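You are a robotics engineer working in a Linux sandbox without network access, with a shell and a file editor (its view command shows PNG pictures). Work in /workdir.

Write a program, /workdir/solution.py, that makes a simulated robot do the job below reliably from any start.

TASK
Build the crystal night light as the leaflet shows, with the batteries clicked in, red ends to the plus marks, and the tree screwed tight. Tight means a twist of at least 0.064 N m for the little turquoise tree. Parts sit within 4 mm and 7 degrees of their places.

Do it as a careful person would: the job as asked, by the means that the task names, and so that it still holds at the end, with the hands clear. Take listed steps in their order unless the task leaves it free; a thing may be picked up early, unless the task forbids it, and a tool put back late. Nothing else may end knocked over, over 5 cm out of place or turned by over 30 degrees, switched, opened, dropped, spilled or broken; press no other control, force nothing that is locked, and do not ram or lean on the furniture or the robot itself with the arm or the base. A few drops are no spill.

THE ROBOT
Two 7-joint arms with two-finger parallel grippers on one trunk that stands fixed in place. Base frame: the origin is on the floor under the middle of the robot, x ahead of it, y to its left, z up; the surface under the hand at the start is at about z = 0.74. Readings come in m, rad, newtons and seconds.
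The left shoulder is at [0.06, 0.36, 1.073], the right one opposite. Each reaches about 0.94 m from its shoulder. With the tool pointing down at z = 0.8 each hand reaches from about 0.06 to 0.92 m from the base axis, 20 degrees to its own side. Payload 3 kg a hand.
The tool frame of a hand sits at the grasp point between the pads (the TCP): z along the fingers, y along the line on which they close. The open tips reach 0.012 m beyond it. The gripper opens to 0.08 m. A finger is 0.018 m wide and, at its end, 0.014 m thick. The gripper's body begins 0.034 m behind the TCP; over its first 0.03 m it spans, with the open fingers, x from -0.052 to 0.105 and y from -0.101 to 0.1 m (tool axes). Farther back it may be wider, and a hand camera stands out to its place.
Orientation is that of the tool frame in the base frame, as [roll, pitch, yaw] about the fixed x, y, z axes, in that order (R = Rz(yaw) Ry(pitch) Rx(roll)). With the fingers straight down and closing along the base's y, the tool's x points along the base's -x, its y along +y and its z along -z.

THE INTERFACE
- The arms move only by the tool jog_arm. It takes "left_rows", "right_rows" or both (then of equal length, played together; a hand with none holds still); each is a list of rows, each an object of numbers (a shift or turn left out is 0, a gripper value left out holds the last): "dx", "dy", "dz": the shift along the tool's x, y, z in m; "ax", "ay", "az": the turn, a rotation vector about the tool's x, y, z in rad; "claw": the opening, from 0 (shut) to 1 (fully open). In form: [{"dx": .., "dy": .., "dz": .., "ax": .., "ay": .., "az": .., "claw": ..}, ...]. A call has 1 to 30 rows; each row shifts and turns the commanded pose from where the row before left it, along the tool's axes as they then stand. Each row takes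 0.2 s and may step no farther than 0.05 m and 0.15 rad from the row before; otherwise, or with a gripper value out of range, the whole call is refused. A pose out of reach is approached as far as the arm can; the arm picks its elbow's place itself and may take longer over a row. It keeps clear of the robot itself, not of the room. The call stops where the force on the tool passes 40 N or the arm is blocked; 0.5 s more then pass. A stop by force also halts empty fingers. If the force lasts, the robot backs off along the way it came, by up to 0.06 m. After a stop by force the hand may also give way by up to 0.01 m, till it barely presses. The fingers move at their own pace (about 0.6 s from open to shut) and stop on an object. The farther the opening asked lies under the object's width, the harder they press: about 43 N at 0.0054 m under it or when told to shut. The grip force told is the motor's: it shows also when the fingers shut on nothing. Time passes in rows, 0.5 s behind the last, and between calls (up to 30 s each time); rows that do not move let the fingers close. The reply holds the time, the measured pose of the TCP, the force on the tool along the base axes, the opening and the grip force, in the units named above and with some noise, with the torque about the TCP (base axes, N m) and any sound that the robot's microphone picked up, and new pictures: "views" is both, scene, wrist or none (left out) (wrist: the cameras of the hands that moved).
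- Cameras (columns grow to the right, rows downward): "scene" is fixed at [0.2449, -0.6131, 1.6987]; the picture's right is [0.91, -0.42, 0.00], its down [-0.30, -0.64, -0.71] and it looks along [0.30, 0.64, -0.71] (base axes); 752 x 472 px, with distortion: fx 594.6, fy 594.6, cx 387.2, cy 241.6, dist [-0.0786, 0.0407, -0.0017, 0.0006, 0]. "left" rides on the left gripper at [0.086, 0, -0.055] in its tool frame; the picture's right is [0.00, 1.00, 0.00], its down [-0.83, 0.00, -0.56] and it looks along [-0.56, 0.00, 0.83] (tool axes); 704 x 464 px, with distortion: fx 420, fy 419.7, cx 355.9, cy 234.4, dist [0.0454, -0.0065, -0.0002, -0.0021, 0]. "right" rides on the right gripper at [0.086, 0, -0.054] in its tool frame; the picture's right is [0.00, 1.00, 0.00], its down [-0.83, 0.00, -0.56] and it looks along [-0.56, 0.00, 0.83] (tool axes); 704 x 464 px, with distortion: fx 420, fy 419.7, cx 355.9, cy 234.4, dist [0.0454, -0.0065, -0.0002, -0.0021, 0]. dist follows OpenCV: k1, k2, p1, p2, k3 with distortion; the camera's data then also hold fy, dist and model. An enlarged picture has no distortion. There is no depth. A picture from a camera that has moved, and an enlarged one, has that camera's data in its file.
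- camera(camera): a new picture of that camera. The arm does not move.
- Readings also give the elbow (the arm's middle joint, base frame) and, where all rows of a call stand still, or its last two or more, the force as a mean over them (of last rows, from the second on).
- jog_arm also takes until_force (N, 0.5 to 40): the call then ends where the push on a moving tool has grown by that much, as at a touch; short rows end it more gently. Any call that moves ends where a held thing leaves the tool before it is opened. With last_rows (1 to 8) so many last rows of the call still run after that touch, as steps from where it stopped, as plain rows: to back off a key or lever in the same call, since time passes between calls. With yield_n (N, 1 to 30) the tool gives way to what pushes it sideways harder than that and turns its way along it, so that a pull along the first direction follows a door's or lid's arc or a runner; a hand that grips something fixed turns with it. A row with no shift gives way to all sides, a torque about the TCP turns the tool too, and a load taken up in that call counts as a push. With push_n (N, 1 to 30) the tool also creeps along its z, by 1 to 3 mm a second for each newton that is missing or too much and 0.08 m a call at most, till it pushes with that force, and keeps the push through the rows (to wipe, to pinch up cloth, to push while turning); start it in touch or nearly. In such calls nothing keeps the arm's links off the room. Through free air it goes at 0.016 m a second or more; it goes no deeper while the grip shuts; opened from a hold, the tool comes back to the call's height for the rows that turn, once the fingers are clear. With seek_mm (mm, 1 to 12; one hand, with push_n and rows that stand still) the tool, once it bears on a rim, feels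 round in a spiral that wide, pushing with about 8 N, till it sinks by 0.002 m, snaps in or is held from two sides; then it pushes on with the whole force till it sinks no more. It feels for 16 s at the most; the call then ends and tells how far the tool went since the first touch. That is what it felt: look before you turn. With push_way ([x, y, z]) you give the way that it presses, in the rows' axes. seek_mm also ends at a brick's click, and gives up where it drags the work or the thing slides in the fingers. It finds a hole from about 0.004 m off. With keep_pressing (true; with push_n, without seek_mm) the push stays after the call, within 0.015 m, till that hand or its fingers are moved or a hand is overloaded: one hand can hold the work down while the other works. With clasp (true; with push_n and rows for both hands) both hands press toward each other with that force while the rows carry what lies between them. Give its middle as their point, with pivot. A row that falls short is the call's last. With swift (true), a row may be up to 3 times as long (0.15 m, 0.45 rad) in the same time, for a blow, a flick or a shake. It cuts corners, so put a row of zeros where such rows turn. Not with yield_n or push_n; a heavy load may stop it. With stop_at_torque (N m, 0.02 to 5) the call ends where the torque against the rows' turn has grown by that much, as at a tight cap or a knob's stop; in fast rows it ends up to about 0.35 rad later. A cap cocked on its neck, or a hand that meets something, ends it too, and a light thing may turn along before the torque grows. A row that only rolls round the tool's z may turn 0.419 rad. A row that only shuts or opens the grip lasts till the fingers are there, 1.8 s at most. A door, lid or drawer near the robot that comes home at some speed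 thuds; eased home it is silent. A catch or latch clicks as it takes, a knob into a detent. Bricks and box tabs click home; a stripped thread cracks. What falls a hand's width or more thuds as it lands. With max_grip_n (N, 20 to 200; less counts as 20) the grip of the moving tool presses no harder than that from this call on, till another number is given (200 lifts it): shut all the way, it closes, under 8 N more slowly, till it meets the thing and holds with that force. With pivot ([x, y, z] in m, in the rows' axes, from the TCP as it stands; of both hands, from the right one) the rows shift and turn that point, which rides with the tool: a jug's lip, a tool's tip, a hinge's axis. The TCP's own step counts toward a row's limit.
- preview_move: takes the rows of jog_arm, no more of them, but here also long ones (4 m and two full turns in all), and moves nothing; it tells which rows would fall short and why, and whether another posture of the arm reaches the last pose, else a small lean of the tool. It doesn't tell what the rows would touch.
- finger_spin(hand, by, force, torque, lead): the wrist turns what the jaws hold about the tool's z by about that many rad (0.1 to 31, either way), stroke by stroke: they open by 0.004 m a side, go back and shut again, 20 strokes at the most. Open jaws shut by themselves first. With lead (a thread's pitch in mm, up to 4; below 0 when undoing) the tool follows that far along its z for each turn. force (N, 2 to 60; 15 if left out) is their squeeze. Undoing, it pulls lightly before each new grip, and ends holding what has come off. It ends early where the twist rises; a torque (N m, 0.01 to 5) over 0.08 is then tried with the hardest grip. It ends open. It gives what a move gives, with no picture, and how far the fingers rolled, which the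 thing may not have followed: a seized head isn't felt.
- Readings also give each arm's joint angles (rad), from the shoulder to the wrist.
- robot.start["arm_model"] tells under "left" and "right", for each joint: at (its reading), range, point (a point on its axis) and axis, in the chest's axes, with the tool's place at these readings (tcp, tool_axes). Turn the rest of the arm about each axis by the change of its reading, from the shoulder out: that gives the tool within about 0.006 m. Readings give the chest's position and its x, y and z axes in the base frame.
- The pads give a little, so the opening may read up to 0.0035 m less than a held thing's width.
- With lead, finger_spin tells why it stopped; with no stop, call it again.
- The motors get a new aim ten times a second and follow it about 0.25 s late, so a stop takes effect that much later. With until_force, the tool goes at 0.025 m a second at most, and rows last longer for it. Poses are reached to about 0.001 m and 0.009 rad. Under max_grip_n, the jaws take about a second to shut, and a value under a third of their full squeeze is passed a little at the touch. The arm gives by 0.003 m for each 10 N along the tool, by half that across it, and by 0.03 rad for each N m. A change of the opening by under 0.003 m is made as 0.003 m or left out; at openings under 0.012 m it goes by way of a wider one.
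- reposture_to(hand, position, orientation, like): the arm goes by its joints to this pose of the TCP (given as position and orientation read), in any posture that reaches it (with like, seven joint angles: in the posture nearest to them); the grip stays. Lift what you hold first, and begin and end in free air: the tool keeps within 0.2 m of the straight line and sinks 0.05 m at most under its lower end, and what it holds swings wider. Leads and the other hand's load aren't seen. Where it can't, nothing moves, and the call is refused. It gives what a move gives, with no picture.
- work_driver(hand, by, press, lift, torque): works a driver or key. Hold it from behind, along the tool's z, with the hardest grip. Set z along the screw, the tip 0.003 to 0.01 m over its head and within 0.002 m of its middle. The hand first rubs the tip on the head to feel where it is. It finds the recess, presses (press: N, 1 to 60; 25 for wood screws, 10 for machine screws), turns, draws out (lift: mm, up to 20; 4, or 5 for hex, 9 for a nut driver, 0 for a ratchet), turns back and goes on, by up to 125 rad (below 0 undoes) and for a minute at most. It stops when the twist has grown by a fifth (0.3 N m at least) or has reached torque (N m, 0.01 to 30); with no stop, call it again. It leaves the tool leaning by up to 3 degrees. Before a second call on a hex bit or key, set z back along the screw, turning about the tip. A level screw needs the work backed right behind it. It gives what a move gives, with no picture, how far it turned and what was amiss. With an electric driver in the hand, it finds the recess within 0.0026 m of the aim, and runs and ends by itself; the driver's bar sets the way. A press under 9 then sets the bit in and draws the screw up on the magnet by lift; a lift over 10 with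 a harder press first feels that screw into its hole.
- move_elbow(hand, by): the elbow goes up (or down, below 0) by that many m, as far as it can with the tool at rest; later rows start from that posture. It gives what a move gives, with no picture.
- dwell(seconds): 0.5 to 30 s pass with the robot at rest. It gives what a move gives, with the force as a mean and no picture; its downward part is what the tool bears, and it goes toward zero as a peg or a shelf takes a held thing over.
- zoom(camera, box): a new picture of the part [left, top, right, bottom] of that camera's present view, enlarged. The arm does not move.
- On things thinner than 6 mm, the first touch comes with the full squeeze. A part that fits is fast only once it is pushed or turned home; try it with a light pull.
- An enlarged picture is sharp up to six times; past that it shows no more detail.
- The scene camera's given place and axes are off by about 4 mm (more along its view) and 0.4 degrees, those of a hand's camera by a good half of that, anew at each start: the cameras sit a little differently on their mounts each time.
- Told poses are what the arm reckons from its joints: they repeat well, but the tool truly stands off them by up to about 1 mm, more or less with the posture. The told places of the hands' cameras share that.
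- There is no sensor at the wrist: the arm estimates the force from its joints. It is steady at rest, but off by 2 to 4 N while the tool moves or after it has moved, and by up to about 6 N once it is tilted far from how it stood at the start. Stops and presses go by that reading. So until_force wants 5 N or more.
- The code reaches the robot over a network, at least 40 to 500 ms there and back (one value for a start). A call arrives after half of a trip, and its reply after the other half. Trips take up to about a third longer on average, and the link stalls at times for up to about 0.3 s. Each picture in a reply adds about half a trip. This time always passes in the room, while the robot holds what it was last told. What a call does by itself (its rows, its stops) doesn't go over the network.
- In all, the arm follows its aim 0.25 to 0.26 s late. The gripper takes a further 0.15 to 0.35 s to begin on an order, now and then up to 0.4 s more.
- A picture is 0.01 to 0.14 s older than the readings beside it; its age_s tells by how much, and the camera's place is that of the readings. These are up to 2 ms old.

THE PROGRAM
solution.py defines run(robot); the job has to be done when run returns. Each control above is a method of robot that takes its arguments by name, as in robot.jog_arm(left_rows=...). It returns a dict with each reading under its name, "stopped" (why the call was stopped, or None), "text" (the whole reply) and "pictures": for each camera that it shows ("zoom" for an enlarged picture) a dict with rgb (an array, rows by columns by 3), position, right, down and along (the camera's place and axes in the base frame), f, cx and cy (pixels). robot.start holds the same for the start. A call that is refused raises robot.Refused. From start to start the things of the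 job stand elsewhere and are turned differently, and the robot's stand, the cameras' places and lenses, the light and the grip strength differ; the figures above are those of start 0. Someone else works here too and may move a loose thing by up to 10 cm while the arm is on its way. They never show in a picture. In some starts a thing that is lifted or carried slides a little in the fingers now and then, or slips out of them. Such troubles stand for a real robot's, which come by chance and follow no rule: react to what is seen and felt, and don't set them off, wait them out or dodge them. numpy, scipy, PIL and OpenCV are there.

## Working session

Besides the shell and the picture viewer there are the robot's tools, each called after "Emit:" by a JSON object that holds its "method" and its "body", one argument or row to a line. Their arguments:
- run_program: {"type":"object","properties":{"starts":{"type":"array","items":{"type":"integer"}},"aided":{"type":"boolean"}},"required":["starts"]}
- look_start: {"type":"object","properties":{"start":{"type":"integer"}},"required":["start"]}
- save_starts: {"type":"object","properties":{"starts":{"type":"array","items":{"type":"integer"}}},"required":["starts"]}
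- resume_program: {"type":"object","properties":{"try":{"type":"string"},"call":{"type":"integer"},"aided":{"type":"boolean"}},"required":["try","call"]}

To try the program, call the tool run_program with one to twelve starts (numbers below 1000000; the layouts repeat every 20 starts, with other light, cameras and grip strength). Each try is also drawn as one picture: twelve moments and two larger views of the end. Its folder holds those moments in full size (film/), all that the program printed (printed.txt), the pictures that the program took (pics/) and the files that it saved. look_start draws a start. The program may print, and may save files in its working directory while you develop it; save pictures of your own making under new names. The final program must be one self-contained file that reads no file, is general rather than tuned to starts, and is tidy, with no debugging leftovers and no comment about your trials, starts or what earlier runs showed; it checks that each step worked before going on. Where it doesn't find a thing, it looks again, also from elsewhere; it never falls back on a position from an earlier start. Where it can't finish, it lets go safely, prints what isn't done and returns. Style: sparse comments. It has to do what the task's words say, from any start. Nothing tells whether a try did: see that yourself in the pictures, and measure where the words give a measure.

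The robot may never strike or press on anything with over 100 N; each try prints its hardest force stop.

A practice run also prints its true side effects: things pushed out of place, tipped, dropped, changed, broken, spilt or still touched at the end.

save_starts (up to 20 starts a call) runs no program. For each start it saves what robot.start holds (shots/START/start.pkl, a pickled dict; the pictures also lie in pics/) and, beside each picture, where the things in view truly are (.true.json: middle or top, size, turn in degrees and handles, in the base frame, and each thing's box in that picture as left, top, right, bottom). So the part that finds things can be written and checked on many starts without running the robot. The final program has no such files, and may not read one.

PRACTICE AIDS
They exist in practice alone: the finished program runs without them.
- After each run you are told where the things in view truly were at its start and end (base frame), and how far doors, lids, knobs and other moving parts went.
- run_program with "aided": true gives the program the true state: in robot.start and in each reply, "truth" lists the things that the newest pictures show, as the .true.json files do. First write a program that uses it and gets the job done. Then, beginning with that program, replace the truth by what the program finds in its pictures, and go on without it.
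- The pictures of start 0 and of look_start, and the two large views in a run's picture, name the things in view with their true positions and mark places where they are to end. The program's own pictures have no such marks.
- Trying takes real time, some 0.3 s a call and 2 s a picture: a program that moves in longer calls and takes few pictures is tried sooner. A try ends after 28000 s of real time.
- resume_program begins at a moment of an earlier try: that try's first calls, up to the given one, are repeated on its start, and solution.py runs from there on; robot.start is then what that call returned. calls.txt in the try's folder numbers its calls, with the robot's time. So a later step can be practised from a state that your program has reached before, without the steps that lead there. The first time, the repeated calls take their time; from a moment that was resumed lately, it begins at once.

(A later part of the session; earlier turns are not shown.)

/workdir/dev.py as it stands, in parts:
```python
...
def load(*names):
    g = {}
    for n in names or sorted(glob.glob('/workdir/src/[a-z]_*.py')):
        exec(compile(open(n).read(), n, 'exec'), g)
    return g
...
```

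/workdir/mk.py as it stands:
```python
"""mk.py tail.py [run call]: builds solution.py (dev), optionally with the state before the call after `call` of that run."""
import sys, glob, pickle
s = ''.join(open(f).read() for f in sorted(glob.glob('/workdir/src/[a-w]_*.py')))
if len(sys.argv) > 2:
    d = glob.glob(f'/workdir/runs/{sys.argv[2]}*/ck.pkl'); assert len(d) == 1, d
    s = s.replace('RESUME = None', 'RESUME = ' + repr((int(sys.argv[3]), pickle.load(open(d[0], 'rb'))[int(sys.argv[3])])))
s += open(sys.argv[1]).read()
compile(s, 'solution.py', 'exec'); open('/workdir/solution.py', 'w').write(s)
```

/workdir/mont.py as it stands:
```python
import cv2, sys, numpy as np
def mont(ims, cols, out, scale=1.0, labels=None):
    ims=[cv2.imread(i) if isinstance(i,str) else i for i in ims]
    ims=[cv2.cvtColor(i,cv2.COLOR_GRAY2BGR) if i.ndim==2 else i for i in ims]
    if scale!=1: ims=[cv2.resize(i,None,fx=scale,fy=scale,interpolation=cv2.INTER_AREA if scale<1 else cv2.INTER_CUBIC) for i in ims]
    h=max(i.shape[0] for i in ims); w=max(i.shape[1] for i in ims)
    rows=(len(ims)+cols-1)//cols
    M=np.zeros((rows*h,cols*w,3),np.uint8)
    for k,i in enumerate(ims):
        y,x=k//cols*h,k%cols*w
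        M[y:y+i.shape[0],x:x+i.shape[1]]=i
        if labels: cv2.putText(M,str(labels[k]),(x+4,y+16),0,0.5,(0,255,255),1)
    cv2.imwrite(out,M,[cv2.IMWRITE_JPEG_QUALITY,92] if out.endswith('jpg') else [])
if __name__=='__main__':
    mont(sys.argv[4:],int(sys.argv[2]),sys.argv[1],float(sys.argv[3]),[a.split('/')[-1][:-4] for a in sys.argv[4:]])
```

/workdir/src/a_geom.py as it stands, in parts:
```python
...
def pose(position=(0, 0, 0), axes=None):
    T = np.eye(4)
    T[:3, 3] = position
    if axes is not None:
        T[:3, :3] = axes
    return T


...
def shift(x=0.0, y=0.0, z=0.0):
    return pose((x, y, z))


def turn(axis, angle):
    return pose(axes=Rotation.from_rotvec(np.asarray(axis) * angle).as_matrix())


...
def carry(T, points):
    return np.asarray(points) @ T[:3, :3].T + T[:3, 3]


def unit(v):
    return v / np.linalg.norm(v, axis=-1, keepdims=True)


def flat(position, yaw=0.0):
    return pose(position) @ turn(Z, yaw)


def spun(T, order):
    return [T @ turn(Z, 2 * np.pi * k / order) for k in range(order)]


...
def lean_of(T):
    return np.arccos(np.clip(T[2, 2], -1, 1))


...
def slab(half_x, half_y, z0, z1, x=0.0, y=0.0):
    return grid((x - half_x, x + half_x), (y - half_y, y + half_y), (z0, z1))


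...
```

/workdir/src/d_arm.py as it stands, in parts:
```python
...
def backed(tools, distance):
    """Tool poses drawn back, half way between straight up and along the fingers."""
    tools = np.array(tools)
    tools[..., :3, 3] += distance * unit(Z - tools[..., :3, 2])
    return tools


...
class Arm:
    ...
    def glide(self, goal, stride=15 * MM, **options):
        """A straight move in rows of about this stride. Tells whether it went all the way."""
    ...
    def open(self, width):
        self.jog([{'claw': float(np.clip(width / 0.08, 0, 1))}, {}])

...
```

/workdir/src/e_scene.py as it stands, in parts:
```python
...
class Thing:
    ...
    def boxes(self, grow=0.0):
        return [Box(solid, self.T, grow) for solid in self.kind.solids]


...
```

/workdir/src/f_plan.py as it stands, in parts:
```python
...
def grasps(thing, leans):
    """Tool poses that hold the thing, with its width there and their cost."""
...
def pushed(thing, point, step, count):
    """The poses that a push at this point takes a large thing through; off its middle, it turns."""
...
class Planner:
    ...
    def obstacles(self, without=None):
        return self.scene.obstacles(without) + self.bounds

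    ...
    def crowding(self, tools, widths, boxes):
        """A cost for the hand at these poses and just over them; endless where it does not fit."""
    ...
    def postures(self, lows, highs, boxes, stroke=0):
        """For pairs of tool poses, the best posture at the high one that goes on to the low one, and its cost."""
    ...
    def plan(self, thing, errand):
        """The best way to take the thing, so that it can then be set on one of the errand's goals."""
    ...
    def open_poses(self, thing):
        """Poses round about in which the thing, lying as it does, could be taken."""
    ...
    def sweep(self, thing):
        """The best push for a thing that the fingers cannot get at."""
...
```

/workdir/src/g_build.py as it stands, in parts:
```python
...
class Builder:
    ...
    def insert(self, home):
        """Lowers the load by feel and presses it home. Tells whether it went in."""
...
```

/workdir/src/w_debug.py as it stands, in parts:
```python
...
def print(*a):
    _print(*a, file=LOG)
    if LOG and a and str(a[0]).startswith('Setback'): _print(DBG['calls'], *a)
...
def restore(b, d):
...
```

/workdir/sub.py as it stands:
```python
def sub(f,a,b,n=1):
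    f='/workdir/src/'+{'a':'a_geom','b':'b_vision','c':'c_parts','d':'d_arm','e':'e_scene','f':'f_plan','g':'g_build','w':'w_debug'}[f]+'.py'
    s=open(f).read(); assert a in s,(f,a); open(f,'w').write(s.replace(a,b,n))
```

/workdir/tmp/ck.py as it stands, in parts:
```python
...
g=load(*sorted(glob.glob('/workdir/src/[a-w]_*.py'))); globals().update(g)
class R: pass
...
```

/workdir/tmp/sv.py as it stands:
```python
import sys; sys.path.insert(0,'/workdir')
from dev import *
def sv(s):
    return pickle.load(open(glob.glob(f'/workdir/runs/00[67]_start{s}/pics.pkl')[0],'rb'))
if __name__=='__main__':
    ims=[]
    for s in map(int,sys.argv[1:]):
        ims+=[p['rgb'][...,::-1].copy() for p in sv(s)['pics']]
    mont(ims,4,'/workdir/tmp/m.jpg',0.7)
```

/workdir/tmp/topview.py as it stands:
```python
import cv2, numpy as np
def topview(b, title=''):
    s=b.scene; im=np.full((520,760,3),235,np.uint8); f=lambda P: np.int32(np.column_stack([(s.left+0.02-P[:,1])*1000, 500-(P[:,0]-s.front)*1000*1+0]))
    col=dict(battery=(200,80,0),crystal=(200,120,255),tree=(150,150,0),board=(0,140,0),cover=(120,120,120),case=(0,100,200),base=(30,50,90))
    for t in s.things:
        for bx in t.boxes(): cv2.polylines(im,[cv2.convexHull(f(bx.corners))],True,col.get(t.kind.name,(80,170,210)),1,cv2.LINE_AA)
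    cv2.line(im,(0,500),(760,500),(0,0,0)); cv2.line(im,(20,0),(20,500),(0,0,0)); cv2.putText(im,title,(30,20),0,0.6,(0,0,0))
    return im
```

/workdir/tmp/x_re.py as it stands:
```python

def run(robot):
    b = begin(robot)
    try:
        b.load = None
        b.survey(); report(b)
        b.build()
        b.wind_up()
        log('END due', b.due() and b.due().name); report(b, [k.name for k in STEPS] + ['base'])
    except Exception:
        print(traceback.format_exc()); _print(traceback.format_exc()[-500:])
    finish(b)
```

View /workdir/tmp/m.png

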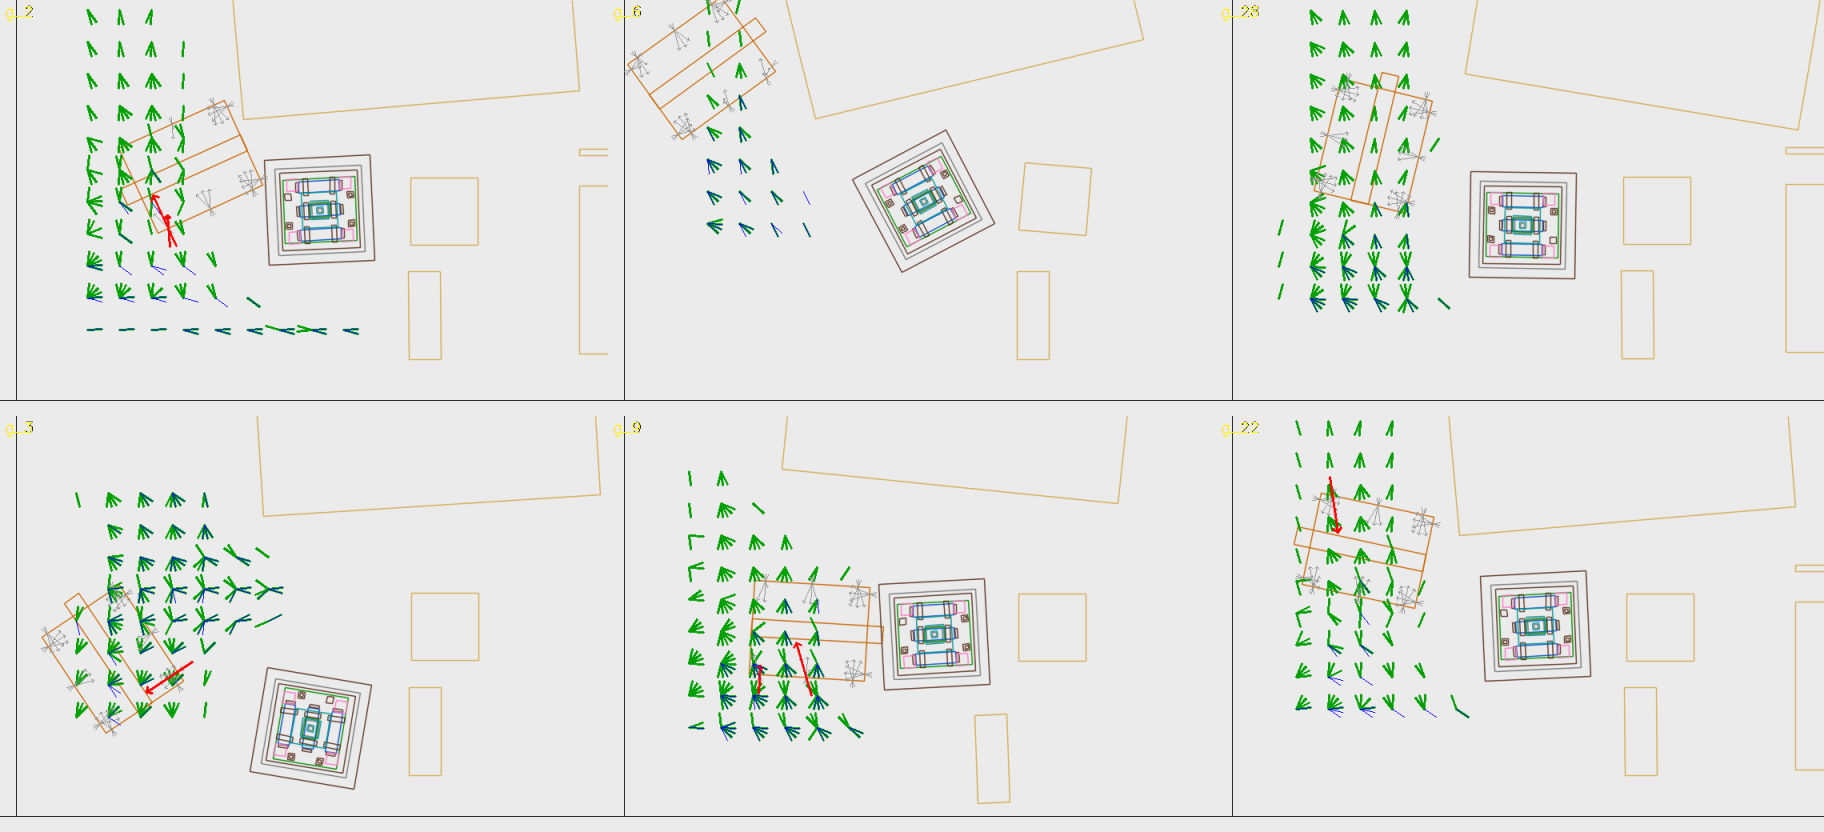

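```bash
cd /workdir/tmp && cat > t20.py <<'EOF'
from ck import *
import builtins
g['log']=lambda *a:None
k=3
r=R(); r.start=sv(k%20)['start']; r.Refused=KeyError; b=Builder(r); restore(b,pickle.load(open(f'drop_case_{k}.pkl','rb'))); s=b.scene
t=s.of(CASE)[0]; pl=b.main; boxes=pl.obstacles(t)
builtins.print(pl.chain.low,pl.chain.high, s.front,s.left)
for yaw in (0,-45,-90,180,135,90):
    t.T=flat((s.front+0.22,s.left-0.22,s.table),yaw*DEG)@shift(z=0.0583)@turn(Y,np.pi/2)@pose(-CASE.middle)
    tools,w,c=grasps(t,(-55,-48,-40,-32,-24,-16,16,24,32,40,48,55))
    cr=pl.crowding(tools,w+0.016,boxes); q,cost=pl.postures(tools,backed(tools,HOVER),boxes)
    builtins.print('yaw',yaw)
    for T,a,bb,qq in zip(tools,cr,cost,q):
        if abs(T[2,1])<0.01: builtins.print('   lean',round(180-lean_of(T)/DEG),'cam over case' if T[:3,0]@t.T[:3,2]<0 else 'cam outside',round(a,1),round(bb,1),qq.round(2))
EOF
python t20.py
```

```text
[-2.9 -1.7 -2.9  0.1 -2.9 -0.6 -3.6] [2.9 1.7 2.9 3.  2.9 3.1 2.1] 0.268 0.537
yaw 0
   lean 35 cam over case 1.2 0.9 [0.1 0.6 0.  1.8 0.  1.4 0.1]
   lean 42 cam over case 1.5 1.2 [0.1 0.7 0.  1.6 0.  1.6 0.1]
   lean 50 cam over case inf inf [0.1 0.8 0.  1.4 0.  1.8 0.1]
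   lean 58 cam over case inf inf [0.1 0.9 0.  1.2 0.1 2.  0.1]
   lean 66 cam over case inf inf [0.1 1.1 0.  1.  0.1 2.2 0.1]
   lean 74 cam over case inf inf [0.  1.4 0.1 0.5 0.  2.5 0.1]
   lean 106 cam outside inf inf [-0.   1.7  0.5  0.3 -0.2  2.9  0.3]
   lean 114 cam outside inf inf [ 0.   1.7  0.5  0.3 -0.   3.   0.4]
   lean 122 cam outside inf inf [0.  1.7 0.4 0.3 0.1 3.1 0.6]
   lean 130 cam outside inf inf [0.  1.7 0.4 0.3 0.3 3.1 0.7]
   lean 138 cam outside inf inf [0.1 1.7 0.2 0.3 0.7 3.1 0.9]
   lean 145 cam outside inf inf [-0.1  1.7  0.1  0.6  1.9  3.1  2. ]
   lean 145 cam over case inf inf [-0.1  1.7  0.   0.5  2.4  3.1 -0.7]
   lean 138 cam over case inf inf [ 0.1  1.7  0.2  0.3  0.7  3.1 -2.2]
   lean 130 cam over case inf inf [ 0.   1.7  0.4  0.3  0.3  3.1 -2.5]
   lean 122 cam over case inf inf [ 0.   1.7  0.4  0.3  0.1  3.1 -2.6]
   lean 114 cam over case inf inf [ 0.   1.7  0.5  0.3 -0.   3.  -2.7]
   lean 106 cam over case inf inf [-0.   1.7  0.5  0.3 -0.2  2.9 -2.8]
   lean 74 cam outside inf inf [ 0.   1.4  0.1  0.5  0.   2.5 -3. ]
   lean 66 cam outside inf inf [ 0.1  1.1  0.   1.   0.1  2.2 -3.1]
   lean 58 cam outside inf inf [ 0.1  0.9  0.   1.2  0.1  2.  -3.1]
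   lean 50 cam outside inf inf [ 0.1  0.8  0.   1.4  0.   1.8 -3.1]
   lean 42 cam outside 1.5 1.3 [ 0.1  0.7  0.   1.6  0.   1.6 -3.1]
   lean 35 cam outside 1.2 1.0 [ 0.1  0.6  0.   1.8  0.   1.4 -3.1]
yaw -45
   lean 35 cam over case 1.2 0.7 [ 0.3  0.5 -0.   1.9 -0.3  1.3 -0.3]
   lean 42 cam over case 2.3 1.7 [ 0.4  0.6 -0.   1.8 -0.3  1.4 -0.3]
   lean 50 cam over case inf inf [ 0.4  0.7 -0.   1.7 -0.3  1.6 -0.3]
   lean 58 cam over case inf inf [ 0.4  0.8 -0.   1.5 -0.3  1.8 -0.3]
   lean 66 cam over case inf inf [ 0.4  0.9 -0.1  1.4 -0.4  1.9 -0.3]
   lean 74 cam over case inf inf [ 0.5  1.1 -0.1  1.2 -0.4  2.1 -0.4]
   lean 106 cam outside inf inf [ 0.6  1.7 -0.3  0.4 -0.7  2.7 -0.9]
   lean 114 cam outside inf inf [ 0.6  1.7 -0.3  0.6 -0.7  2.7 -0.9]
   lean 122 cam outside inf inf [ 0.6  1.7 -0.3  0.6 -0.9  2.8 -1. ]
   lean 130 cam outside inf inf [ 0.6  1.7 -0.2  0.6 -1.1  2.8 -1.1]
   lean 138 cam outside inf inf [ 0.5  1.7 -0.1  0.7 -1.4  2.9 -1.2]
   lean 145 cam outside inf inf [ 0.5  1.7  0.   0.7 -1.6  3.  -1.3]
   lean 145 cam over case inf inf [ 0.4  1.7  0.1  0.8 -1.3  3.  -3.6]
   lean 138 cam over case inf inf [ 0.3  1.7  0.4  0.8 -1.5  3.1 -3.6]
   lean 130 cam over case inf inf [ 0.3  1.7  0.5  0.7 -1.5  3.  -3.6]
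   lean 122 cam over case inf inf [ 0.3  1.7  0.5  0.6 -1.4  3.  -3.6]
   lean 114 cam over case inf inf [ 0.3  1.7  0.6  0.6 -1.3  2.9 -3.6]
   lean 106 cam over case inf inf [ 0.2  1.7  0.6  0.6 -1.2  2.8 -3.6]
   lean 74 cam outside inf inf [ 0.5  1.1 -0.1  1.2 -0.4  2.1 -3.5]
   lean 66 cam outside inf inf [ 0.5  0.9 -0.2  1.4 -0.3  1.9 -3.5]
   lean 58 cam outside inf inf [ 0.5  0.8 -0.2  1.5 -0.2  1.8 -3.5]
   lean 50 cam outside inf inf [ 0.5  0.7 -0.2  1.7 -0.2  1.6 -3.5]
   lean 42 cam outside 2.3 1.8 [-0.2  0.7  0.6  1.8 -0.6  1.6 -3.2]
   lean 35 cam outside 1.2 0.9 [-0.2  0.6  0.6  1.9 -0.6  1.4 -3.2]
yaw -90
   lean 35 cam over case inf 0.6 [ 0.1  0.3  0.4  2.3 -0.8  1.  -0.5]
   lean 42 cam over case inf 0.6 [ 0.2  0.3  0.4  2.3 -0.8  1.2 -0.5]
   lean 50 cam over case inf 0.8 [ 0.1  0.5  0.6  2.2 -0.9  1.4 -0.4]
   lean 58 cam over case inf 1.1 [ 0.1  0.5  0.5  2.1 -0.9  1.5 -0.3]
   lean 66 cam over case inf 1.3 [ 0.2  0.6  0.5  2.  -1.   1.7 -0.3]
   lean 74 cam over case inf 1.7 [ 0.8  0.7 -0.1  2.  -0.8  1.6 -0.4]
   lean 106 cam outside inf inf [ 0.9  1.  -0.2  1.7 -0.9  2.1 -0.4]
   lean 114 cam outside inf inf [ 0.9  1.1 -0.2  1.6 -0.9  2.2 -0.5]
   lean 122 cam outside inf inf [ 1.   1.2 -0.2  1.5 -0.9  2.3 -0.5]
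   lean 130 cam outside inf inf [ 1.   1.3 -0.2  1.5 -1.   2.4 -0.6]
   lean 138 cam outside inf inf [ 1.   1.4 -0.3  1.4 -1.   2.4 -0.6]
   lean 145 cam outside inf inf [ 1.   1.5 -0.3  1.4 -1.1  2.5 -0.7]
   lean 145 cam over case inf inf [ 1.5  1.7 -0.8  1.6 -0.6  2.   2. ]
   lean 138 cam over case inf inf [ 1.6  1.7 -0.9  1.6 -0.5  1.9  2. ]
   lean 130 cam over case inf inf [ 1.6  1.7 -0.9  1.6 -0.3  1.8  2. ]
   lean 122 cam over case inf inf [ 1.7  1.7 -0.9  1.7 -0.2  1.7  2. ]
   lean 114 cam over case inf inf [ 1.7  1.7 -1.   1.8 -0.1  1.6  2. ]
   lean 106 cam over case inf inf [ 1.8  1.7 -1.   1.8 -0.   1.6  2. ]
   lean 74 cam outside inf 2.1 [ 0.3  0.7  0.5  1.9 -1.   1.8 -3.4]
   lean 66 cam outside inf 1.8 [ 0.2  0.6  0.5  2.  -1.   1.7 -3.4]
   lean 58 cam outside inf 1.7 [ 0.1  0.5  0.5  2.1 -0.9  1.5 -3.5]
   lean 50 cam outside inf 1.5 [ 0.1  0.5  0.6  2.2 -0.9  1.4 -3.5]
   lean 42 cam outside inf 1.6 [-0.1  0.4  0.6  2.3 -0.9  1.2 -3.5]
   lean 35 cam outside inf 1.7 [ 1.9  1.1 -1.3  2.3  0.7  1.   1.6]
yaw 180
   lean 35 cam over case inf inf [ 0.7  0.4 -0.5  3.  -0.  -0.5 -2.8]
   lean 42 cam over case inf inf [ 1.   0.6 -0.7  3.  -0.2 -0.5 -2.5]
   lean 50 cam over case inf inf [ 1.5  1.  -1.   3.  -0.2 -0.5 -1.9]
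   lean 58 cam over case inf inf [ 2.1  1.7 -0.8  3.  -0.1 -0.5 -1. ]
   lean 66 cam over case inf inf [ 2.3  1.7 -0.6  3.   0.1 -0.5 -0.8]
   lean 74 cam over case inf inf [ 2.5  1.7 -0.3  3.   0.7 -0.5 -1.1]
   lean 106 cam outside inf inf [ 2.5  1.7 -0.2  2.5  2.  -0.5 -2.2]
   lean 114 cam outside inf inf [ 2.6  1.7 -0.2  2.4  2.3 -0.5 -2.5]
   lean 122 cam outside inf inf [ 2.6  1.7 -0.2  2.3  2.5 -0.5 -2.7]
   lean 130 cam outside inf inf [ 2.7  1.7 -0.2  2.2  2.7 -0.5 -2.9]
   lean 138 cam outside inf inf [ 2.8  1.7 -0.2  2.1  2.8 -0.5 -2.9]
   lean 145 cam outside inf inf [ 2.8  1.7 -0.3  2.1  2.8 -0.5 -3. ]
   lean 145 cam over case inf inf [ 2.8  1.7 -0.1  2.6  0.2  1.   2. ]
   lean 138 cam over case inf inf [ 2.8  1.7 -0.1  2.7  0.3  0.8  2. ]
   lean 130 cam over case inf inf [ 2.7  1.7 -0.2  2.2  2.7 -0.5  0.3]
   lean 122 cam over case inf inf [ 2.6  1.7 -0.2  2.3  2.5 -0.5  0.4]
   lean 114 cam over case inf inf [ 2.6  1.7 -0.2  2.4  2.3 -0.5  0.7]
   lean 106 cam over case inf inf [2.8 1.7 0.  2.9 0.9 0.2 2. ]
   lean 74 cam outside inf inf [ 2.3  1.7 -0.4  3.   0.6 -0.5  2. ]
   lean 66 cam outside inf inf [ 2.2  1.7 -0.6  3.   0.4 -0.5  2. ]
   lean 58 cam outside inf inf [ 2.   1.7 -0.8  3.   0.1 -0.5  1.9]
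   lean 50 cam outside inf inf [ 1.5  1.  -1.   3.  -0.2 -0.5  1.2]
   lean 42 cam outside inf inf [ 1.   0.6 -0.7  3.  -0.2 -0.5  0.7]
   lean 35 cam outside inf inf [ 0.7  0.4 -0.5  3.  -0.  -0.5  0.3]
yaw 135
   lean 35 cam over case 1.6 inf [-0.7 -0.1  0.6  2.9  1.6  0.5  0.7]
   lean 42 cam over case inf inf [-0.8 -0.1  0.6  2.9  1.7  0.7  0.6]
   lean 50 cam over case inf inf [-0.9 -0.1  0.6  2.9  1.8  0.8  0.4]
   lean 58 cam over case inf inf [-0.9  0.   0.5  2.9  1.8  0.9  0.3]
   lean 66 cam over case inf inf [-1.   0.1  0.5  2.9  1.7  1.1  0.2]
   lean 74 cam over case inf inf [-1.1  0.2  0.4  2.8  1.7  1.2  0.1]
   lean 106 cam outside inf inf [-1.2  0.8  0.3  2.6  1.3  1.6 -0.1]
   lean 114 cam outside inf inf [-1.3  0.9  0.3  2.5  1.3  1.7 -0.2]
   lean 122 cam outside inf inf [-1.3  1.   0.3  2.4  1.2  1.8 -0.2]
   lean 130 cam outside inf inf [-1.3  1.2  0.3  2.3  1.1  1.9 -0.2]
   lean 138 cam outside inf inf [-1.3  1.3  0.3  2.2  1.1  2.  -0.2]
   lean 145 cam outside inf inf [-1.3  1.4  0.3  2.1  1.   2.  -0.2]
   lean 145 cam over case inf inf [-0.8  1.3  0.   2.1  1.3  2.5 -3.6]
   lean 138 cam over case inf inf [-0.7  1.2 -0.   2.2  1.3  2.4 -3.5]
   lean 130 cam over case inf inf [-0.7  1.1 -0.1  2.3  1.4  2.3 -3.5]
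   lean 122 cam over case inf inf [-0.7  1.  -0.1  2.4  1.4  2.2 -3.4]
   lean 114 cam over case inf inf [-0.7  0.9 -0.1  2.5  1.4  2.1 -3.4]
   lean 106 cam over case inf inf [-0.7  0.7 -0.1  2.6  1.5  1.9 -3.3]
   lean 74 cam outside inf inf [-0.6  0.2 -0.   2.8  1.7  1.3 -3. ]
   lean 66 cam outside inf inf [-0.6  0.1  0.   2.9  1.8  1.1 -3. ]
   lean 58 cam outside inf inf [-0.5  0.   0.1  2.9  1.8  0.9 -2.9]
   lean 50 cam outside inf inf [-0.4 -0.   0.1  2.9  1.8  0.8 -2.7]
   lean 42 cam outside inf inf [-0.4 -0.1  0.2  2.9  1.7  0.6 -2.6]
   lean 35 cam outside 1.6 inf [-0.3 -0.1  0.2  2.9  1.6  0.5 -2.4]
yaw 90
   lean 35 cam over case inf inf [-0.4  0.2  0.1  2.5  0.8  0.9  0.7]
   lean 42 cam over case inf inf [-0.5  0.2  0.1  2.4  0.8  1.   0.6]
   lean 50 cam over case inf inf [-0.5  0.3  0.1  2.4  0.9  1.1  0.5]
   lean 58 cam over case inf inf [-0.6  0.4  0.1  2.3  0.9  1.2  0.5]
   lean 66 cam over case inf inf [-0.6  0.5  0.1  2.2  0.9  1.4  0.4]
   lean 74 cam over case inf inf [-0.7  0.6  0.1  2.2  0.9  1.5  0.4]
   lean 106 cam outside inf inf [-0.8  0.9  0.1  1.9  1.   1.9  0.3]
   lean 114 cam outside inf inf [-0.8  1.1  0.2  1.8  1.   2.1  0.3]
   lean 122 cam outside inf inf [-0.8  1.1  0.2  1.7  1.   2.2  0.4]
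   lean 130 cam outside inf inf [-0.8  1.2  0.2  1.7  1.   2.3  0.4]
   lean 138 cam outside inf inf [-0.9  1.3  0.2  1.6  1.   2.3  0.4]
   lean 145 cam outside inf inf [-0.9  1.4  0.3  1.6  1.1  2.4  0.5]
   lean 145 cam over case inf inf [-0.9  1.4  0.3  1.6  1.1  2.4 -2.7]
   lean 138 cam over case inf inf [-0.9  1.3  0.2  1.6  1.   2.3 -2.7]
   lean 130 cam over case inf inf [-0.8  1.2  0.2  1.7  1.   2.3 -2.8]
   lean 122 cam over case inf inf [-0.8  1.1  0.2  1.7  1.   2.2 -2.8]
   lean 114 cam over case inf inf [-0.8  1.   0.2  1.8  1.   2.1 -2.8]
   lean 106 cam over case inf inf [-0.8  0.9  0.1  1.9  1.   2.  -2.8]
   lean 74 cam outside inf inf [-0.7  0.6  0.1  2.2  0.9  1.5 -2.8]
   lean 66 cam outside inf inf [-0.6  0.5  0.1  2.2  0.9  1.4 -2.7]
   lean 58 cam outside inf inf [-0.6  0.4  0.1  2.3  0.9  1.2 -2.7]
   lean 50 cam outside inf inf [-0.5  0.3  0.1  2.4  0.9  1.1 -2.6]
   lean 42 cam outside inf inf [-0.5  0.2  0.1  2.4  0.8  1.  -2.6]
   lean 35 cam outside inf inf [-0.4  0.2  0.1  2.5  0.8  0.9 -2.5]
```

```bash
cd /workdir && python - <<'EOF'
import sys; sys.path.insert(0,'/workdir')
from sub import sub
sub('g','STEEP_LEANS = (-55, -48, -40, -32, -24, 24, 32, 40, 48, 55)','STEEP_LEANS = (-67, -61, -55, -48, -40, -32, -24, 24, 32, 40, 48, 55, 61, 67)')
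sub('f','grasps(thing, (-40, -24, 24, 40))','grasps(thing, (-67, -55, 55, 67))')
sub('f','''        leans = np.array((-30, 30, -42, 42) if big else (0, -15, 15, -30, 30)) * DEG
''','''        leans, heights = ((-24, 24, -32, 32, -42, 42), (30, 48)) if big else ((0, -15, 15, -30, 30), (3,))
''')
sub('f','''            for turned, lean in product(spun(turn(Z, np.arctan2(way[1], way[0])), 4), leans):
                tool = turned @ turn(Y, lean) @ DOWN''','''            for turned, lean, height in product(spun(turn(Z, np.arctan2(way[1], way[0])), 4), leans, heights):
                tool = turned @ turn(Y, lean * DEG) @ DOWN''')
sub('f','''self.scene.table + (25 if big else 3) * MM - tip[:, 2].min()
                options.append((tool, stroke, cost))''','''self.scene.table + height * MM - tip[:, 2].min()
                options.append((tool, stroke, cost + (height - heights[0]) / 20))''')
EOF
cd tmp && (OMP_NUM_THREADS=1 timeout 570 python t18.py "[0,2,6,10,12,20,22,24,26,28,34]" > o0.txt 2>&1 & OMP_NUM_THREADS=1 timeout 570 python t18.py "[3,7,9,11,15,19,21,23,25,27,29,31,33,35,37]" > o1.txt 2>&1; wait); cat o0.txt o1.txt
```

```text
0 Sl FAIL 19s | 2 7l 0s | 6 FAIL 11s | 10 Sl FAIL 20s | 12 Sl Sl FAIL 80s | 20 Sl FAIL 17s | 22 Sl Sl FAIL 49s | 24 Sl Sl FAIL 34s | 26 6l 1s | 28 Sl 8l 18s | 34 Sl Sl Sl FAIL 39s | 
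bad 8
3 Sl Sl 5l 41s | 7 Sl Sl Sl 7l 54s | 9 Sl Sl 6l 35s | 11 Sl FAIL 37s | 15 Sl FAIL 18s | 19 7l 0s | 21 Sl Sl 6l 38s | 23 6l 1s | 25 6l 1s | 27 5l 0s | 29 Sl Sl FAIL 26s | 31 Sl Sl Sl FAIL 56s | 33 8l 0s | 35 Sl Sl FAIL 24s | 37 Sl Sl Sl FAIL 76s | 
bad 6
```

```bash
cd /workdir/tmp && cat > t19.py <<'EOF'
from ck import *
import builtins
from topview import topview
g['log']=lambda *a:None
for k in eval(sys.argv[1]):
    r=R(); r.start=sv(k%20)['start']; r.Refused=KeyError; b=Builder(r); restore(b,pickle.load(open(f'drop_case_{k}.pkl','rb'))); s=b.scene
    t=s.of(CASE)[0]; im=np.full((720,760,3),235,np.uint8); im[200:]=topview(b,str(k))
    f=lambda P: tuple(int(v) for v in ((s.left+0.02-P[1])*1000, 700-(P[0]-s.front)*1000))
    pl=b.main
    for T in pl.open_poses(t): cv2.line(im,f(carry(T,CASE.middle)),f(carry(T,CASE.middle+0.018*Z)),(0,160,0),1); cv2.circle(im,f(carry(T,CASE.middle)),2,(0,0,0),-1)
    for i in range(4):
        for bx in t.boxes(): cv2.polylines(im,[cv2.convexHull(np.int32([f(c) for c in bx.corners]))],True,(60*i,0,200-50*i),1,cv2.LINE_AA)
        p=pl.sweep(t)
        if not p: break
        cv2.arrowedLine(im,f(p.tool[:3,3]),f(p.tool[:3,3]+p.stroke),(0,0,255),2); builtins.print(k,round(p.cost),end=' | ')
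        w=unit(p.stroke); tip=carry(p.tool,slab(9,14,12.3,12.3)); pt=tip.mean(0)+(((tip-tip.mean(0))@w).max()+0.009)*w; t.T=pushed(t,pt,(p.stroke-0.009*w)/10,10)[-1]
    cv2.imwrite(f'g_{k}.png',im[:,:480])
EOF
(OMP_NUM_THREADS=1 python t19.py "[22,12,34,24]" & OMP_NUM_THREADS=1 python t19.py "[35,37,31,11]"; wait); python ../mont.py m.png 4 0.7 g_22.png g_12.png g_34.png g_24.png g_35.png g_37.png g_31.png g_11.png
```

```text
35 42 | 35 55 | 37 17 | 37 17 | 37 22 | 31 16 | 31 19 | 31 20 | 11 29 | 22 19 | 22 10 | 12 17 | 12 18 | 34 20 | 34 23 | 34 24 | 24 20 | 24 24 | 
```

View /workdir/tmp/m.png

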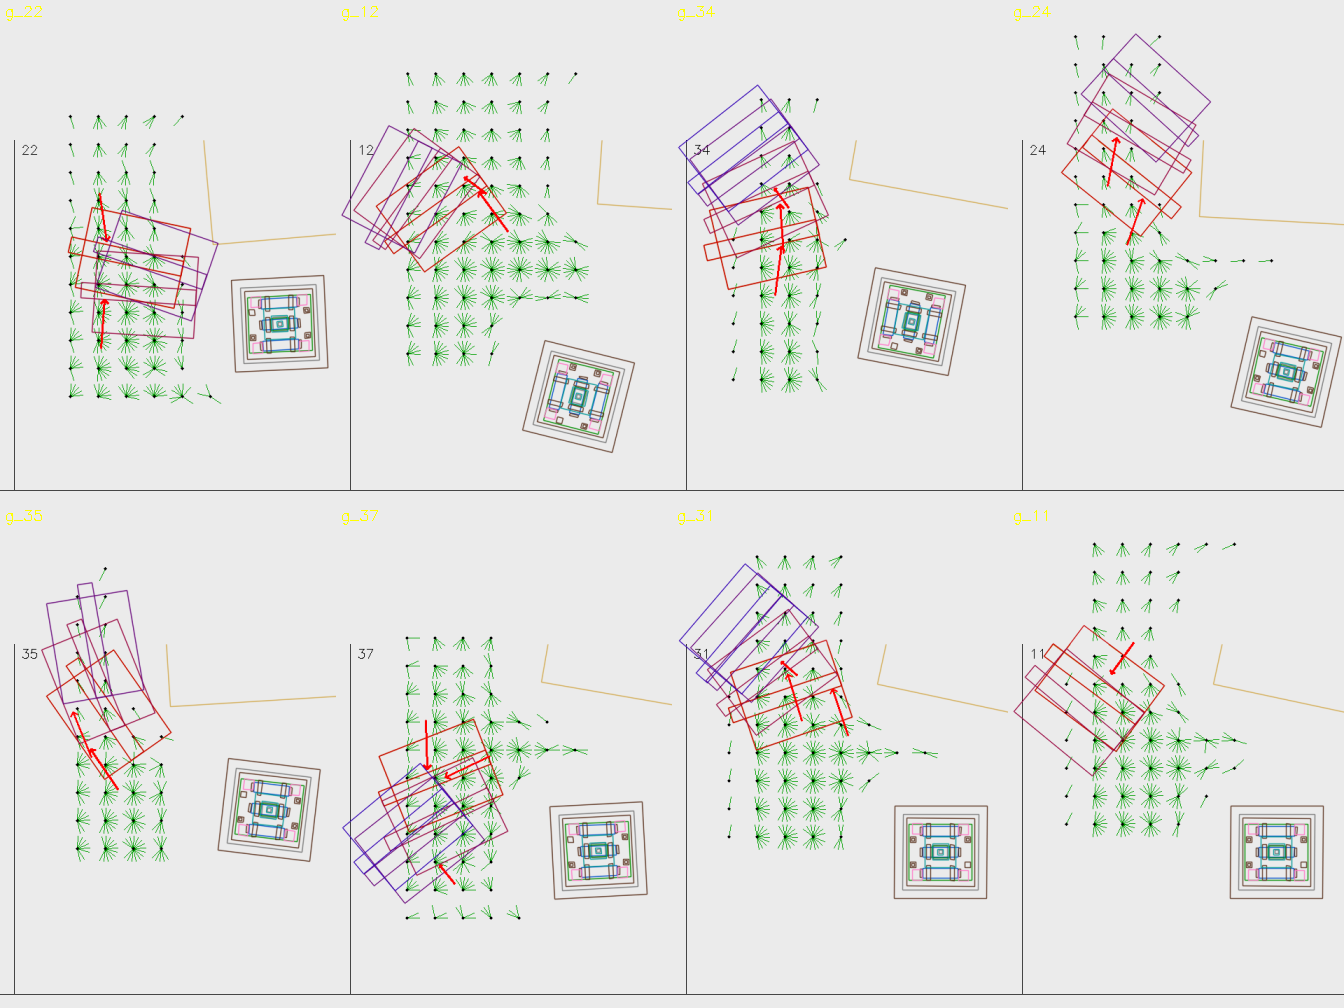

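```bash
cd /workdir && python - <<'EOF'
import sys; sys.path.insert(0,'/workdir')
from sub import sub
sub('f','''        leans, heights = ((-24, 24, -32, 32, -42, 42), (30, 48)) if big else ((0, -15, 15, -30, 30), (3,))
''','''        stances = ((32, 30), (42, 30), (24, 48), (32, 48), (0, 100), (14, 100)) if big else ((0, 3), (15, 3), (30, 3))
''')
sub('f','''            for turned, lean, height in product(spun(turn(Z, np.arctan2(way[1], way[0])), 4), leans, heights):
                tool = turned @ turn(Y, lean * DEG) @ DOWN''','''            for turned, (lean, height), sense in product(spun(turn(Z, np.arctan2(way[1], way[0])), 4), stances, (-1, 1)):
                tool = turned @ turn(Y, sense * lean * DEG) @ DOWN''')
sub('f','cost + (height - heights[0]) / 20','cost + height / 25')
EOF
cd tmp && (OMP_NUM_THREADS=1 timeout 570 python t18.py "[0,6,10,12,20,22,24,34]" > o0.txt 2>&1 & OMP_NUM_THREADS=1 timeout 570 python t18.py "[11,15,29,31,35,37]" > o1.txt 2>&1; wait); cat o0.txt o1.txt
```

```text
0 Sl Sl Sl Sl 7l 47s | 6 Sl Sl Sl Sl Sl Sl Sl 5l 45s | 10 Sl Sl 7l 17s | 12 Sl 7l 26s | 20 Sl 5l 9s | 22 Sl 6l 15s | 24 Sl Sl 6l 21s | 34 Sl Sl Sl 6l 36s | 
bad 0
11 Sl Sl 6l 31s | 15 Sl Sl 5l 17s | 29 Sl Sl Sl Sl 6l 45s | 31 Sl 7l 15s | 35 Sl Sl Sl 6l 35s | 37 Sl Sl 7l 41s | 
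bad 0
```

```bash
cd /workdir && sed -n '/def sweep/,/def free_spots/p' src/f_plan.py && grep -n -i "left the tool" runs/045_start87/calls.txt | cut -c1-200; sed -n '655,662p' runs/045_start87/calls.txt | cut -c1-150; cat src/w_debug.py | sed -n 1,91p | cut -c1-200
```

```text
    def sweep(self, thing):
        """The best push for a thing that the fingers cannot get at."""
        options, big = [], thing.kind is CASE and lean_of(thing.T) > 1
        stances = ((32, 30), (42, 30), (24, 48), (32, 48), (0, 100), (14, 100)) if big else ((0, 3), (15, 3), (30, 3))
        for start, stroke, cost in (self.turning_pushes if big else self.straight_pushes)(thing):
            way = unit(stroke)
            for turned, (lean, height), sense in product(spun(turn(Z, np.arctan2(way[1], way[0])), 4), stances, (-1, 1)):
                tool = turned @ turn(Y, sense * lean * DEG) @ DOWN
                tip = carry(tool, slab(9, 14, TIP / MM, TIP / MM))
                tool[:3, 3] = start - (tip @ way).max() * way
                tool[2, 3] = self.scene.table + height * MM - tip[:, 2].min()
                options.append((tool, stroke, cost + height / 25))
        if not options:
            return None
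        tools, strokes, cost = map(np.array, zip(*options))
        for share in (0.5, 1):
            ahead = tools.copy()
            ahead[:, :3, 3] += share * strokes
            cost = cost + 0.3 * self.crowding(ahead, np.zeros(len(tools)), self.obstacles(thing))
        starts, extra = self.rate(tools, backed(tools, HOVER), np.zeros(len(tools)), self.obstacles())
        k = np.argmin(cost + extra)
        return Sweep(cost[k] + extra[k], self, thing, tools[k], strokes[k], starts[k]) if cost[k] + extra[k] < np.inf else None

    def free_spots(self, thing, radius, count=4):
655 1305.5 s jog_arm
656 1306.5 s jog_arm
657 1308.4 s reposture_to
658 1309.8 s reposture_to
659 1311.9 s reposture_to
660 1312.9 s jog_arm
661 1315.2 s reposture_to
662 1316.2 s jog_arm

import pickle, time, re, base64, traceback
np.set_printoptions(precision=1, suppress=True, linewidth=200)
DBG = dict(calls=0, truth={}, n=0, b=None, pics=0)
KINDS = dict(BASE=BASE, BATTERY=BATTERY, BOARD=BOARD, COVER=COVER, CRYSTAL=CRYSTAL, TREE=TREE, CASE=CASE, LEAFLET=LEAFLET, STAND=STAND, BLOCK=BLOCK, REST=REST, SET_COVER=SET_COVER)
KEY = {v: k for k, v in KINDS.items()}
LOG = None
_print = print
def print(*a):
    _print(*a, file=LOG)
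    if LOG and a and str(a[0]).startswith('Setback'): _print(DBG['calls'], *a)
def log(*a): print(f"[{DBG['calls']}]", *[np.array2string(x, precision=2) if isinstance(x, np.ndarray) else x for x in a])
def change(thing, T): return step_of(inv(pose(thing.middle)) @ T @ inv(thing.T) @ pose(thing.middle)) / leeway(1, 1, 1, 1)
def OFFSET(kind): return np.eye(4)
NAMES = {'base': 'weighted lamp base', 'battery': 'blue battery', 'board': 'green lamp board', 'cover': 'lamp cover', 'crystal': 'rose quartz crystal', 'tree': 'little turquoise tree', 'case': 'clear 
class Spy:
    def __init__(self, robot): self.r = robot; self.start = robot.start; self.Refused = robot.Refused
    def __getattr__(self, name):
        def call(**k):
            if DBG['b'] is not None: CK[DBG['calls']] = dump(DBG['b'])
            DBG['calls'] += 1
            try: r = getattr(self.r, name)(**k)
            except self.r.Refused as e:
                log(name, 'REFUSED', str(e)[:300]); raise
            if r.get('truth'): DBG['truth'] = r['truth']
            if 'left_position' in r:
                H = k.get('hand') or ('right' if 'right_rows' in k else 'left'); A = (DBG['b'].main if H == 'left' else DBG['b'].helper).arm
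                r_ = r; r = {**r, **{a.replace(H, 'left'): v for a, v in r.items() if a.startswith(H)}}; k = {a.replace('right', 'left'): v for a, v in k.items()}
                lines = [l for l in r['text'].split('\n') if l.strip() and not re.match(r'(time_s|left_|right_|chest|truth|picture|stopped|left joint|right joint)', l.strip())]
                opts = ' '.join(f'{a[:5]}={v}' for a, v in k.items() if a not in ('left_rows', 'position', 'orientation', 'like', 'hand', 'push_way'))
                b = DBG['b']; qn = np.array(r['left_joint angles'])
                wall = (b.scene.left + 0.01 - (A.chain.balls(qn[None])[0, :, 1] + A.chain.ball_radii).max()) / MM
                extra = (f'WALL={wall:.0f} ' if wall < 15 else '') + (f"q={','.join(f'{x:.2f}' for x in qn)} way={np.abs(qn - A.q).max():.2f}" if name[:3] == 'rep' else '')
                e = np.linalg.norm(np.diff(A.chain.balls(np.array([qn, A.q]))[:, 2:4].mean(1), axis=0)) / MM
                if name[:3] != 'rep' and e > 35: extra += f'ELBOW={e:.0f} room={wall:.0f} q=' + ','.join(f'{x:.2f}' for x in qn)
                dq = np.abs(np.array(r['left_joint angles']) - k['like']).max() if 'like' in k else 0
                st = re.sub(r'the force on the tool changed.*', 'touch', (r['stopped'] or '').replace('stopped in ', '').replace(' (left hand)', ''))
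                print(f"  {DBG['calls']} t={r['time_s']:.1f} {name[:3]} {H[0].upper()}{len(k.get('left_rows', []))} {opts} p={np.array(r['left_position'])/MM} F={np.array(r['left_ft_force'])} w={r['le
                r = r_
            return r
        return call
CK = {}
def dump(b):
    f = lambda t: t and (KEY[t.kind], t.T.tolist(), float(t.merit))
    s = b.scene
    return dict(mount=b.main.arm.mount.tolist(), grey=b.main.arm.grey.tolist(), right=(b.helper.arm.mount.tolist(), b.helper.arm.grey.tolist(), b.helper.arm.calibrated, b.planner is b.helper), front=f
def restore(b, d):
    b.main.arm.calibrated = d['carrier'] is not None
    f = lambda t: t and Thing(KINDS[t[0]], rigid(np.array(t[1])), t[2])
    s = b.scene
    b.arm.mount, b.arm.grey, s.front, s.left = np.array(d['mount']), np.array(d['grey']), d['front'], d['left']
    s.fixed, s.loose, s.fitted = ([f(t) for t in d[k]] for k in ('fixed', 'loose', 'fitted'))
    if 'right' in d:
        a = b.helper.arm; a.mount, a.grey, a.calibrated = np.array(d['right'][0]), np.array(d['right'][1]), d['right'][2]
        if d['right'][3]: b.planner, b.arm = b.helper, a
    s.carrier, b.load, b.load_width = f(d['carrier']), f(d['load']), d['load_width']
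    if b.load: b.grip = b.load.T
def report(b, kinds=None):
    for t in b.scene.things:
        if kinds and t.kind.name not in kinds: continue
        tr = [x for x in DBG['truth'] or [] if x['name'] == NAMES.get(t.kind.name)]
        e = ''
        if tr:
            x = min(tr, key=lambda x: np.linalg.norm(t.middle - x['centre']))
            if np.linalg.norm(t.middle - x['centre']) < 0.02: e = f"err {(t.middle - x['centre'])/MM} yaw {x['yaw']} tilt {x['tilt']}"
        print(f"     {t.kind.name} m={t.merit:.2f} {t.middle/MM} yaw {yaw_of(t.T)/DEG:.1f} lean {lean_of(t.T)/DEG:.1f}", e)
_agreement = agreement
def agreement(views, model, T, tolerance, others=(), trust=0, wanted=0):
    a = _agreement(views, model, T, tolerance, others, trust, wanted)
    if len(views) <= 2:
        v = views[-1]
        if not hasattr(v, 'name'):
            v.name = f"ov_{DBG['calls']:03d}_{DBG['n']}.jpg"; DBG['n'] += 1; v.marks = {}
        if a >= v.marks.get(id(model), (0,))[0]:
            e = find_edges(v, model, T, 2 * tolerance, others)
            v.marks[id(model)] = (a, v.project(carry(T, e.points)), e.found & (np.abs(misfit(v, e, T)) < tolerance))
        im = np.clip(v.rgb, 0, 255).astype(np.uint8)[..., ::-1].copy()
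        for _, ps, ok in v.marks.values():
            for p, f in zip(ps, ok): cv2.circle(im, tuple(int(c) for c in p * 8), 8, (0, 255, 0) if f else (0, 0, 255), -1, cv2.LINE_AA, 3)
        cv2.imwrite(v.name, im)
    return a
RESUME = None
def begin(robot):
    global LOG
    LOG = open('log.txt', 'w', buffering=1)
    b = Builder(Spy(robot))
    if RESUME: DBG['calls'] = RESUME[0]; restore(b, RESUME[1])
    DBG['b'] = b
    return b
def finish(b):
    CK[DBG['calls']] = dump(b); pickle.dump(CK, open('ck.pkl', 'wb')); LOG.close()
```

```bash
cd /workdir && python - <<'EOF'
import sys; sys.path.insert(0,'/workdir')
from sub import sub
sub('g','arm.glide(pose(plan.stroke) @ arm.T, 2 * MM, until_force=6)','arm.glide(pose(plan.stroke) @ arm.T, 2 * MM, until_force=12 if thing.kind is CASE else 6)')
sub('g',"thing.middle / MM, plan.stroke / MM)","thing.middle / MM, plan.stroke / MM, 'tool', plan.tool[:3, 3] / MM, round(180 - lean_of(plan.tool) / DEG), 'axis', thing.T[:3, 2])")
EOF
python mk.py tmp/x_re.py 045_start87 830
```

```text
(no output)
```

Emit:
{"method": "resume_program", "body": {
  "try": "045_start87",
  "call": 830
}}

```text
start 87: the program ran to its end; ended at 2047 s after 151 calls; force stops 1, the hardest at 52 N; side effects: none; picture: runs/046_start87/film.png
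truly, at the start (base frame, m): weighted lamp base middle [0.369, 0.263, 0.764], turned 81.0 degrees; green lamp board middle [0.298, 0.421, 0.746], turned -100.0 degrees; lamp cover middle [0.428, 0.459, 0.775], turned 5.0 degrees; rose quartz crystal middle [0.587, 0.294, 0.759], turned -75.0 degrees; rose quartz crystal middle [0.486, 0.275, 0.759], turned -97.0 degrees; clear case middle [0.664, 0.484, 0.822], turned 171.0 degrees; blue battery middle [0.365, 0.076, 0.747], turned 152.0 degrees; blue battery middle [0.484, 0.217, 0.747], turned 115.0 degrees; blue battery middle [0.317, 0.397, 0.749], turned -98.0 degrees; little turquoise tree middle [0.557, 0.156, 0.761], turned 123.0 degrees; leaflet middle [0.742, 0.181, 0.873], turned -97.0 degrees; crystal block middle [0.456, 0.1, 0.748], turned -90.0 degrees
truly, at the end (base frame, m): weighted lamp base middle [0.368, 0.264, 0.764], turned 81.0 degrees; lamp cover middle [0.368, 0.264, 0.793], turned -9.0 degrees; rose quartz crystal middle [0.329, 0.236, 0.818], turned -73.0 degrees; rose quartz crystal middle [0.34, 0.302, 0.818], turned -128.0 degrees; rose quartz crystal middle [0.396, 0.225, 0.818], turned 118.0 degrees; rose quartz crystal middle [0.405, 0.291, 0.818], turned -53.0 degrees; clear case middle [0.282, 0.477, 0.798], turned 37.0 degrees; little turquoise tree middle [0.368, 0.264, 0.855], turned 119.0 degrees; stepped side middle [0.433, -0.551, 0.85], turned -90.0 degrees; stepped side middle [0.433, -0.599, 0.85], turned -90.0 degrees; slotted block middle [0.434, -0.575, 0.75], turned -90.0 degrees; purple amethyst tree middle [0.401, -0.665, 0.772], turned -90.0 degrees; walnut stand base middle [0.433, -0.4, 0.749], turned -90.0 degrees; leaflet middle [0.72, -0.33, 0.873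], turned -90.0 degrees; leaflet middle [0.748, 0.178, 0.873], turned -99.0 degrees; crystal block middle [0.456, 0.1, 0.748], turned -90.0 degrees
884 Setback: the cover is not where it was
  return _methods._mean(a, axis=axis, dtype=dtype,
  ret = um.true_divide(
solution.py:2043: RuntimeWarning: invalid value encountered in cast
  im = np.clip(v.rgb, 0, 255).astype(np.uint8)[..., ::-1].copy()
898 Setback: the case is not in the fingers as it was taken
898 Setback: there is no place for the case
908 Setback: the case is not in the fingers as it was taken
908 Setback: there is no place for the case
919 Setback: the case is not in the fingers as it was taken
919 Setback: there is no place for the case
934 Setback: the case is not in the fingers as it was taken
934 Setback: there is no place for the case
944 Setback: the case is not in the fingers as it was taken
944 Setback: there is no place for the case
956 Setback: the case is not in the fingers as it was taken
956 Setback: there is no place for the case
971 Setback: the case is not in the fingers as it was taken
971 Setback: there is no place for the case
971 Setback: there is no place for the case
```

```bash
cd /workdir && grep -E "==|inspect|load|fallen|Setback|carrier|until=12|max_g" runs/046_start87/log.txt | cut -c1-200 | head -50
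```

```text
[838] fallen case 0.55 [325. 463. 800.] L91
[842] carrier 0.54 [-1.17 -1.8   0.    0.    0.   -0.07]
[861] == take case_R 11.8 [325.13 462.75 800.3 ] lean 24 0.0232 0.0392
[868] inspect case True [0.8  0.88] [ 1.68 -2.28 -3.23 -0.45  0.29  0.13]
[868] == take case_R 8.4 [326.81 460.47 797.07] lean 23 0.0232 0.0392
[871] inspect case True [0.85 0.91] [ 0.22  0.03 -0.1   0.14  0.12 -0.05]
[874] inspect case True [0.84 0.94] [ 0.03  0.06 -0.04 -0.05  0.03  0.01]
  877 t=1844.2 jog R3 max_g=70 p=[307.8 385.6 804.4] F=[-0.6  1.3 -0.4] w=23.7 g=37    stops so far: 1, the hardest at 52 N
[880] load case 0.9 [  2.29  -0.05   0.14   0.25 -15.33   0.29] 15
[884] load case 0.93 [  2.29   0.13   1.69  -0.04 -16.92   0.04] 15
[884] carrier 0.0 [-0.  0.  0.  0.  0.  0.]
Setback: the cover is not where it was
[898] load case 0.0 [-0. -0. -0.  0. -0.  0.] 15
Setback: the case is not in the fingers as it was taken
Setback: there is no place for the case
[908] load case 0.0 [ 0.  0.  0.  0. -0.  0.] 15
Setback: the case is not in the fingers as it was taken
Setback: there is no place for the case
[919] load case 0.0 [ 0. -0. -0.  0. -0.  0.] 15
Setback: the case is not in the fingers as it was taken
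Setback: there is no place for the case
[934] load case 0.0 [-0.  0. -0.  0. -0.  0.] 15
Setback: the case is not in the fingers as it was taken
Setback: there is no place for the case
[944] load case 0.0 [ 0.  0.  0.  0. -0.  0.] 15
Setback: the case is not in the fingers as it was taken
Setback: there is no place for the case
[956] load case 0.0 [-0. -0. -0. -0.  0.  0.] 15
Setback: the case is not in the fingers as it was taken
Setback: there is no place for the case
[971] load case 0.0 [ 0.  0.  0. -0. -0. -0.] 15
Setback: the case is not in the fingers as it was taken
Setback: there is no place for the case
Setback: there is no place for the case
```

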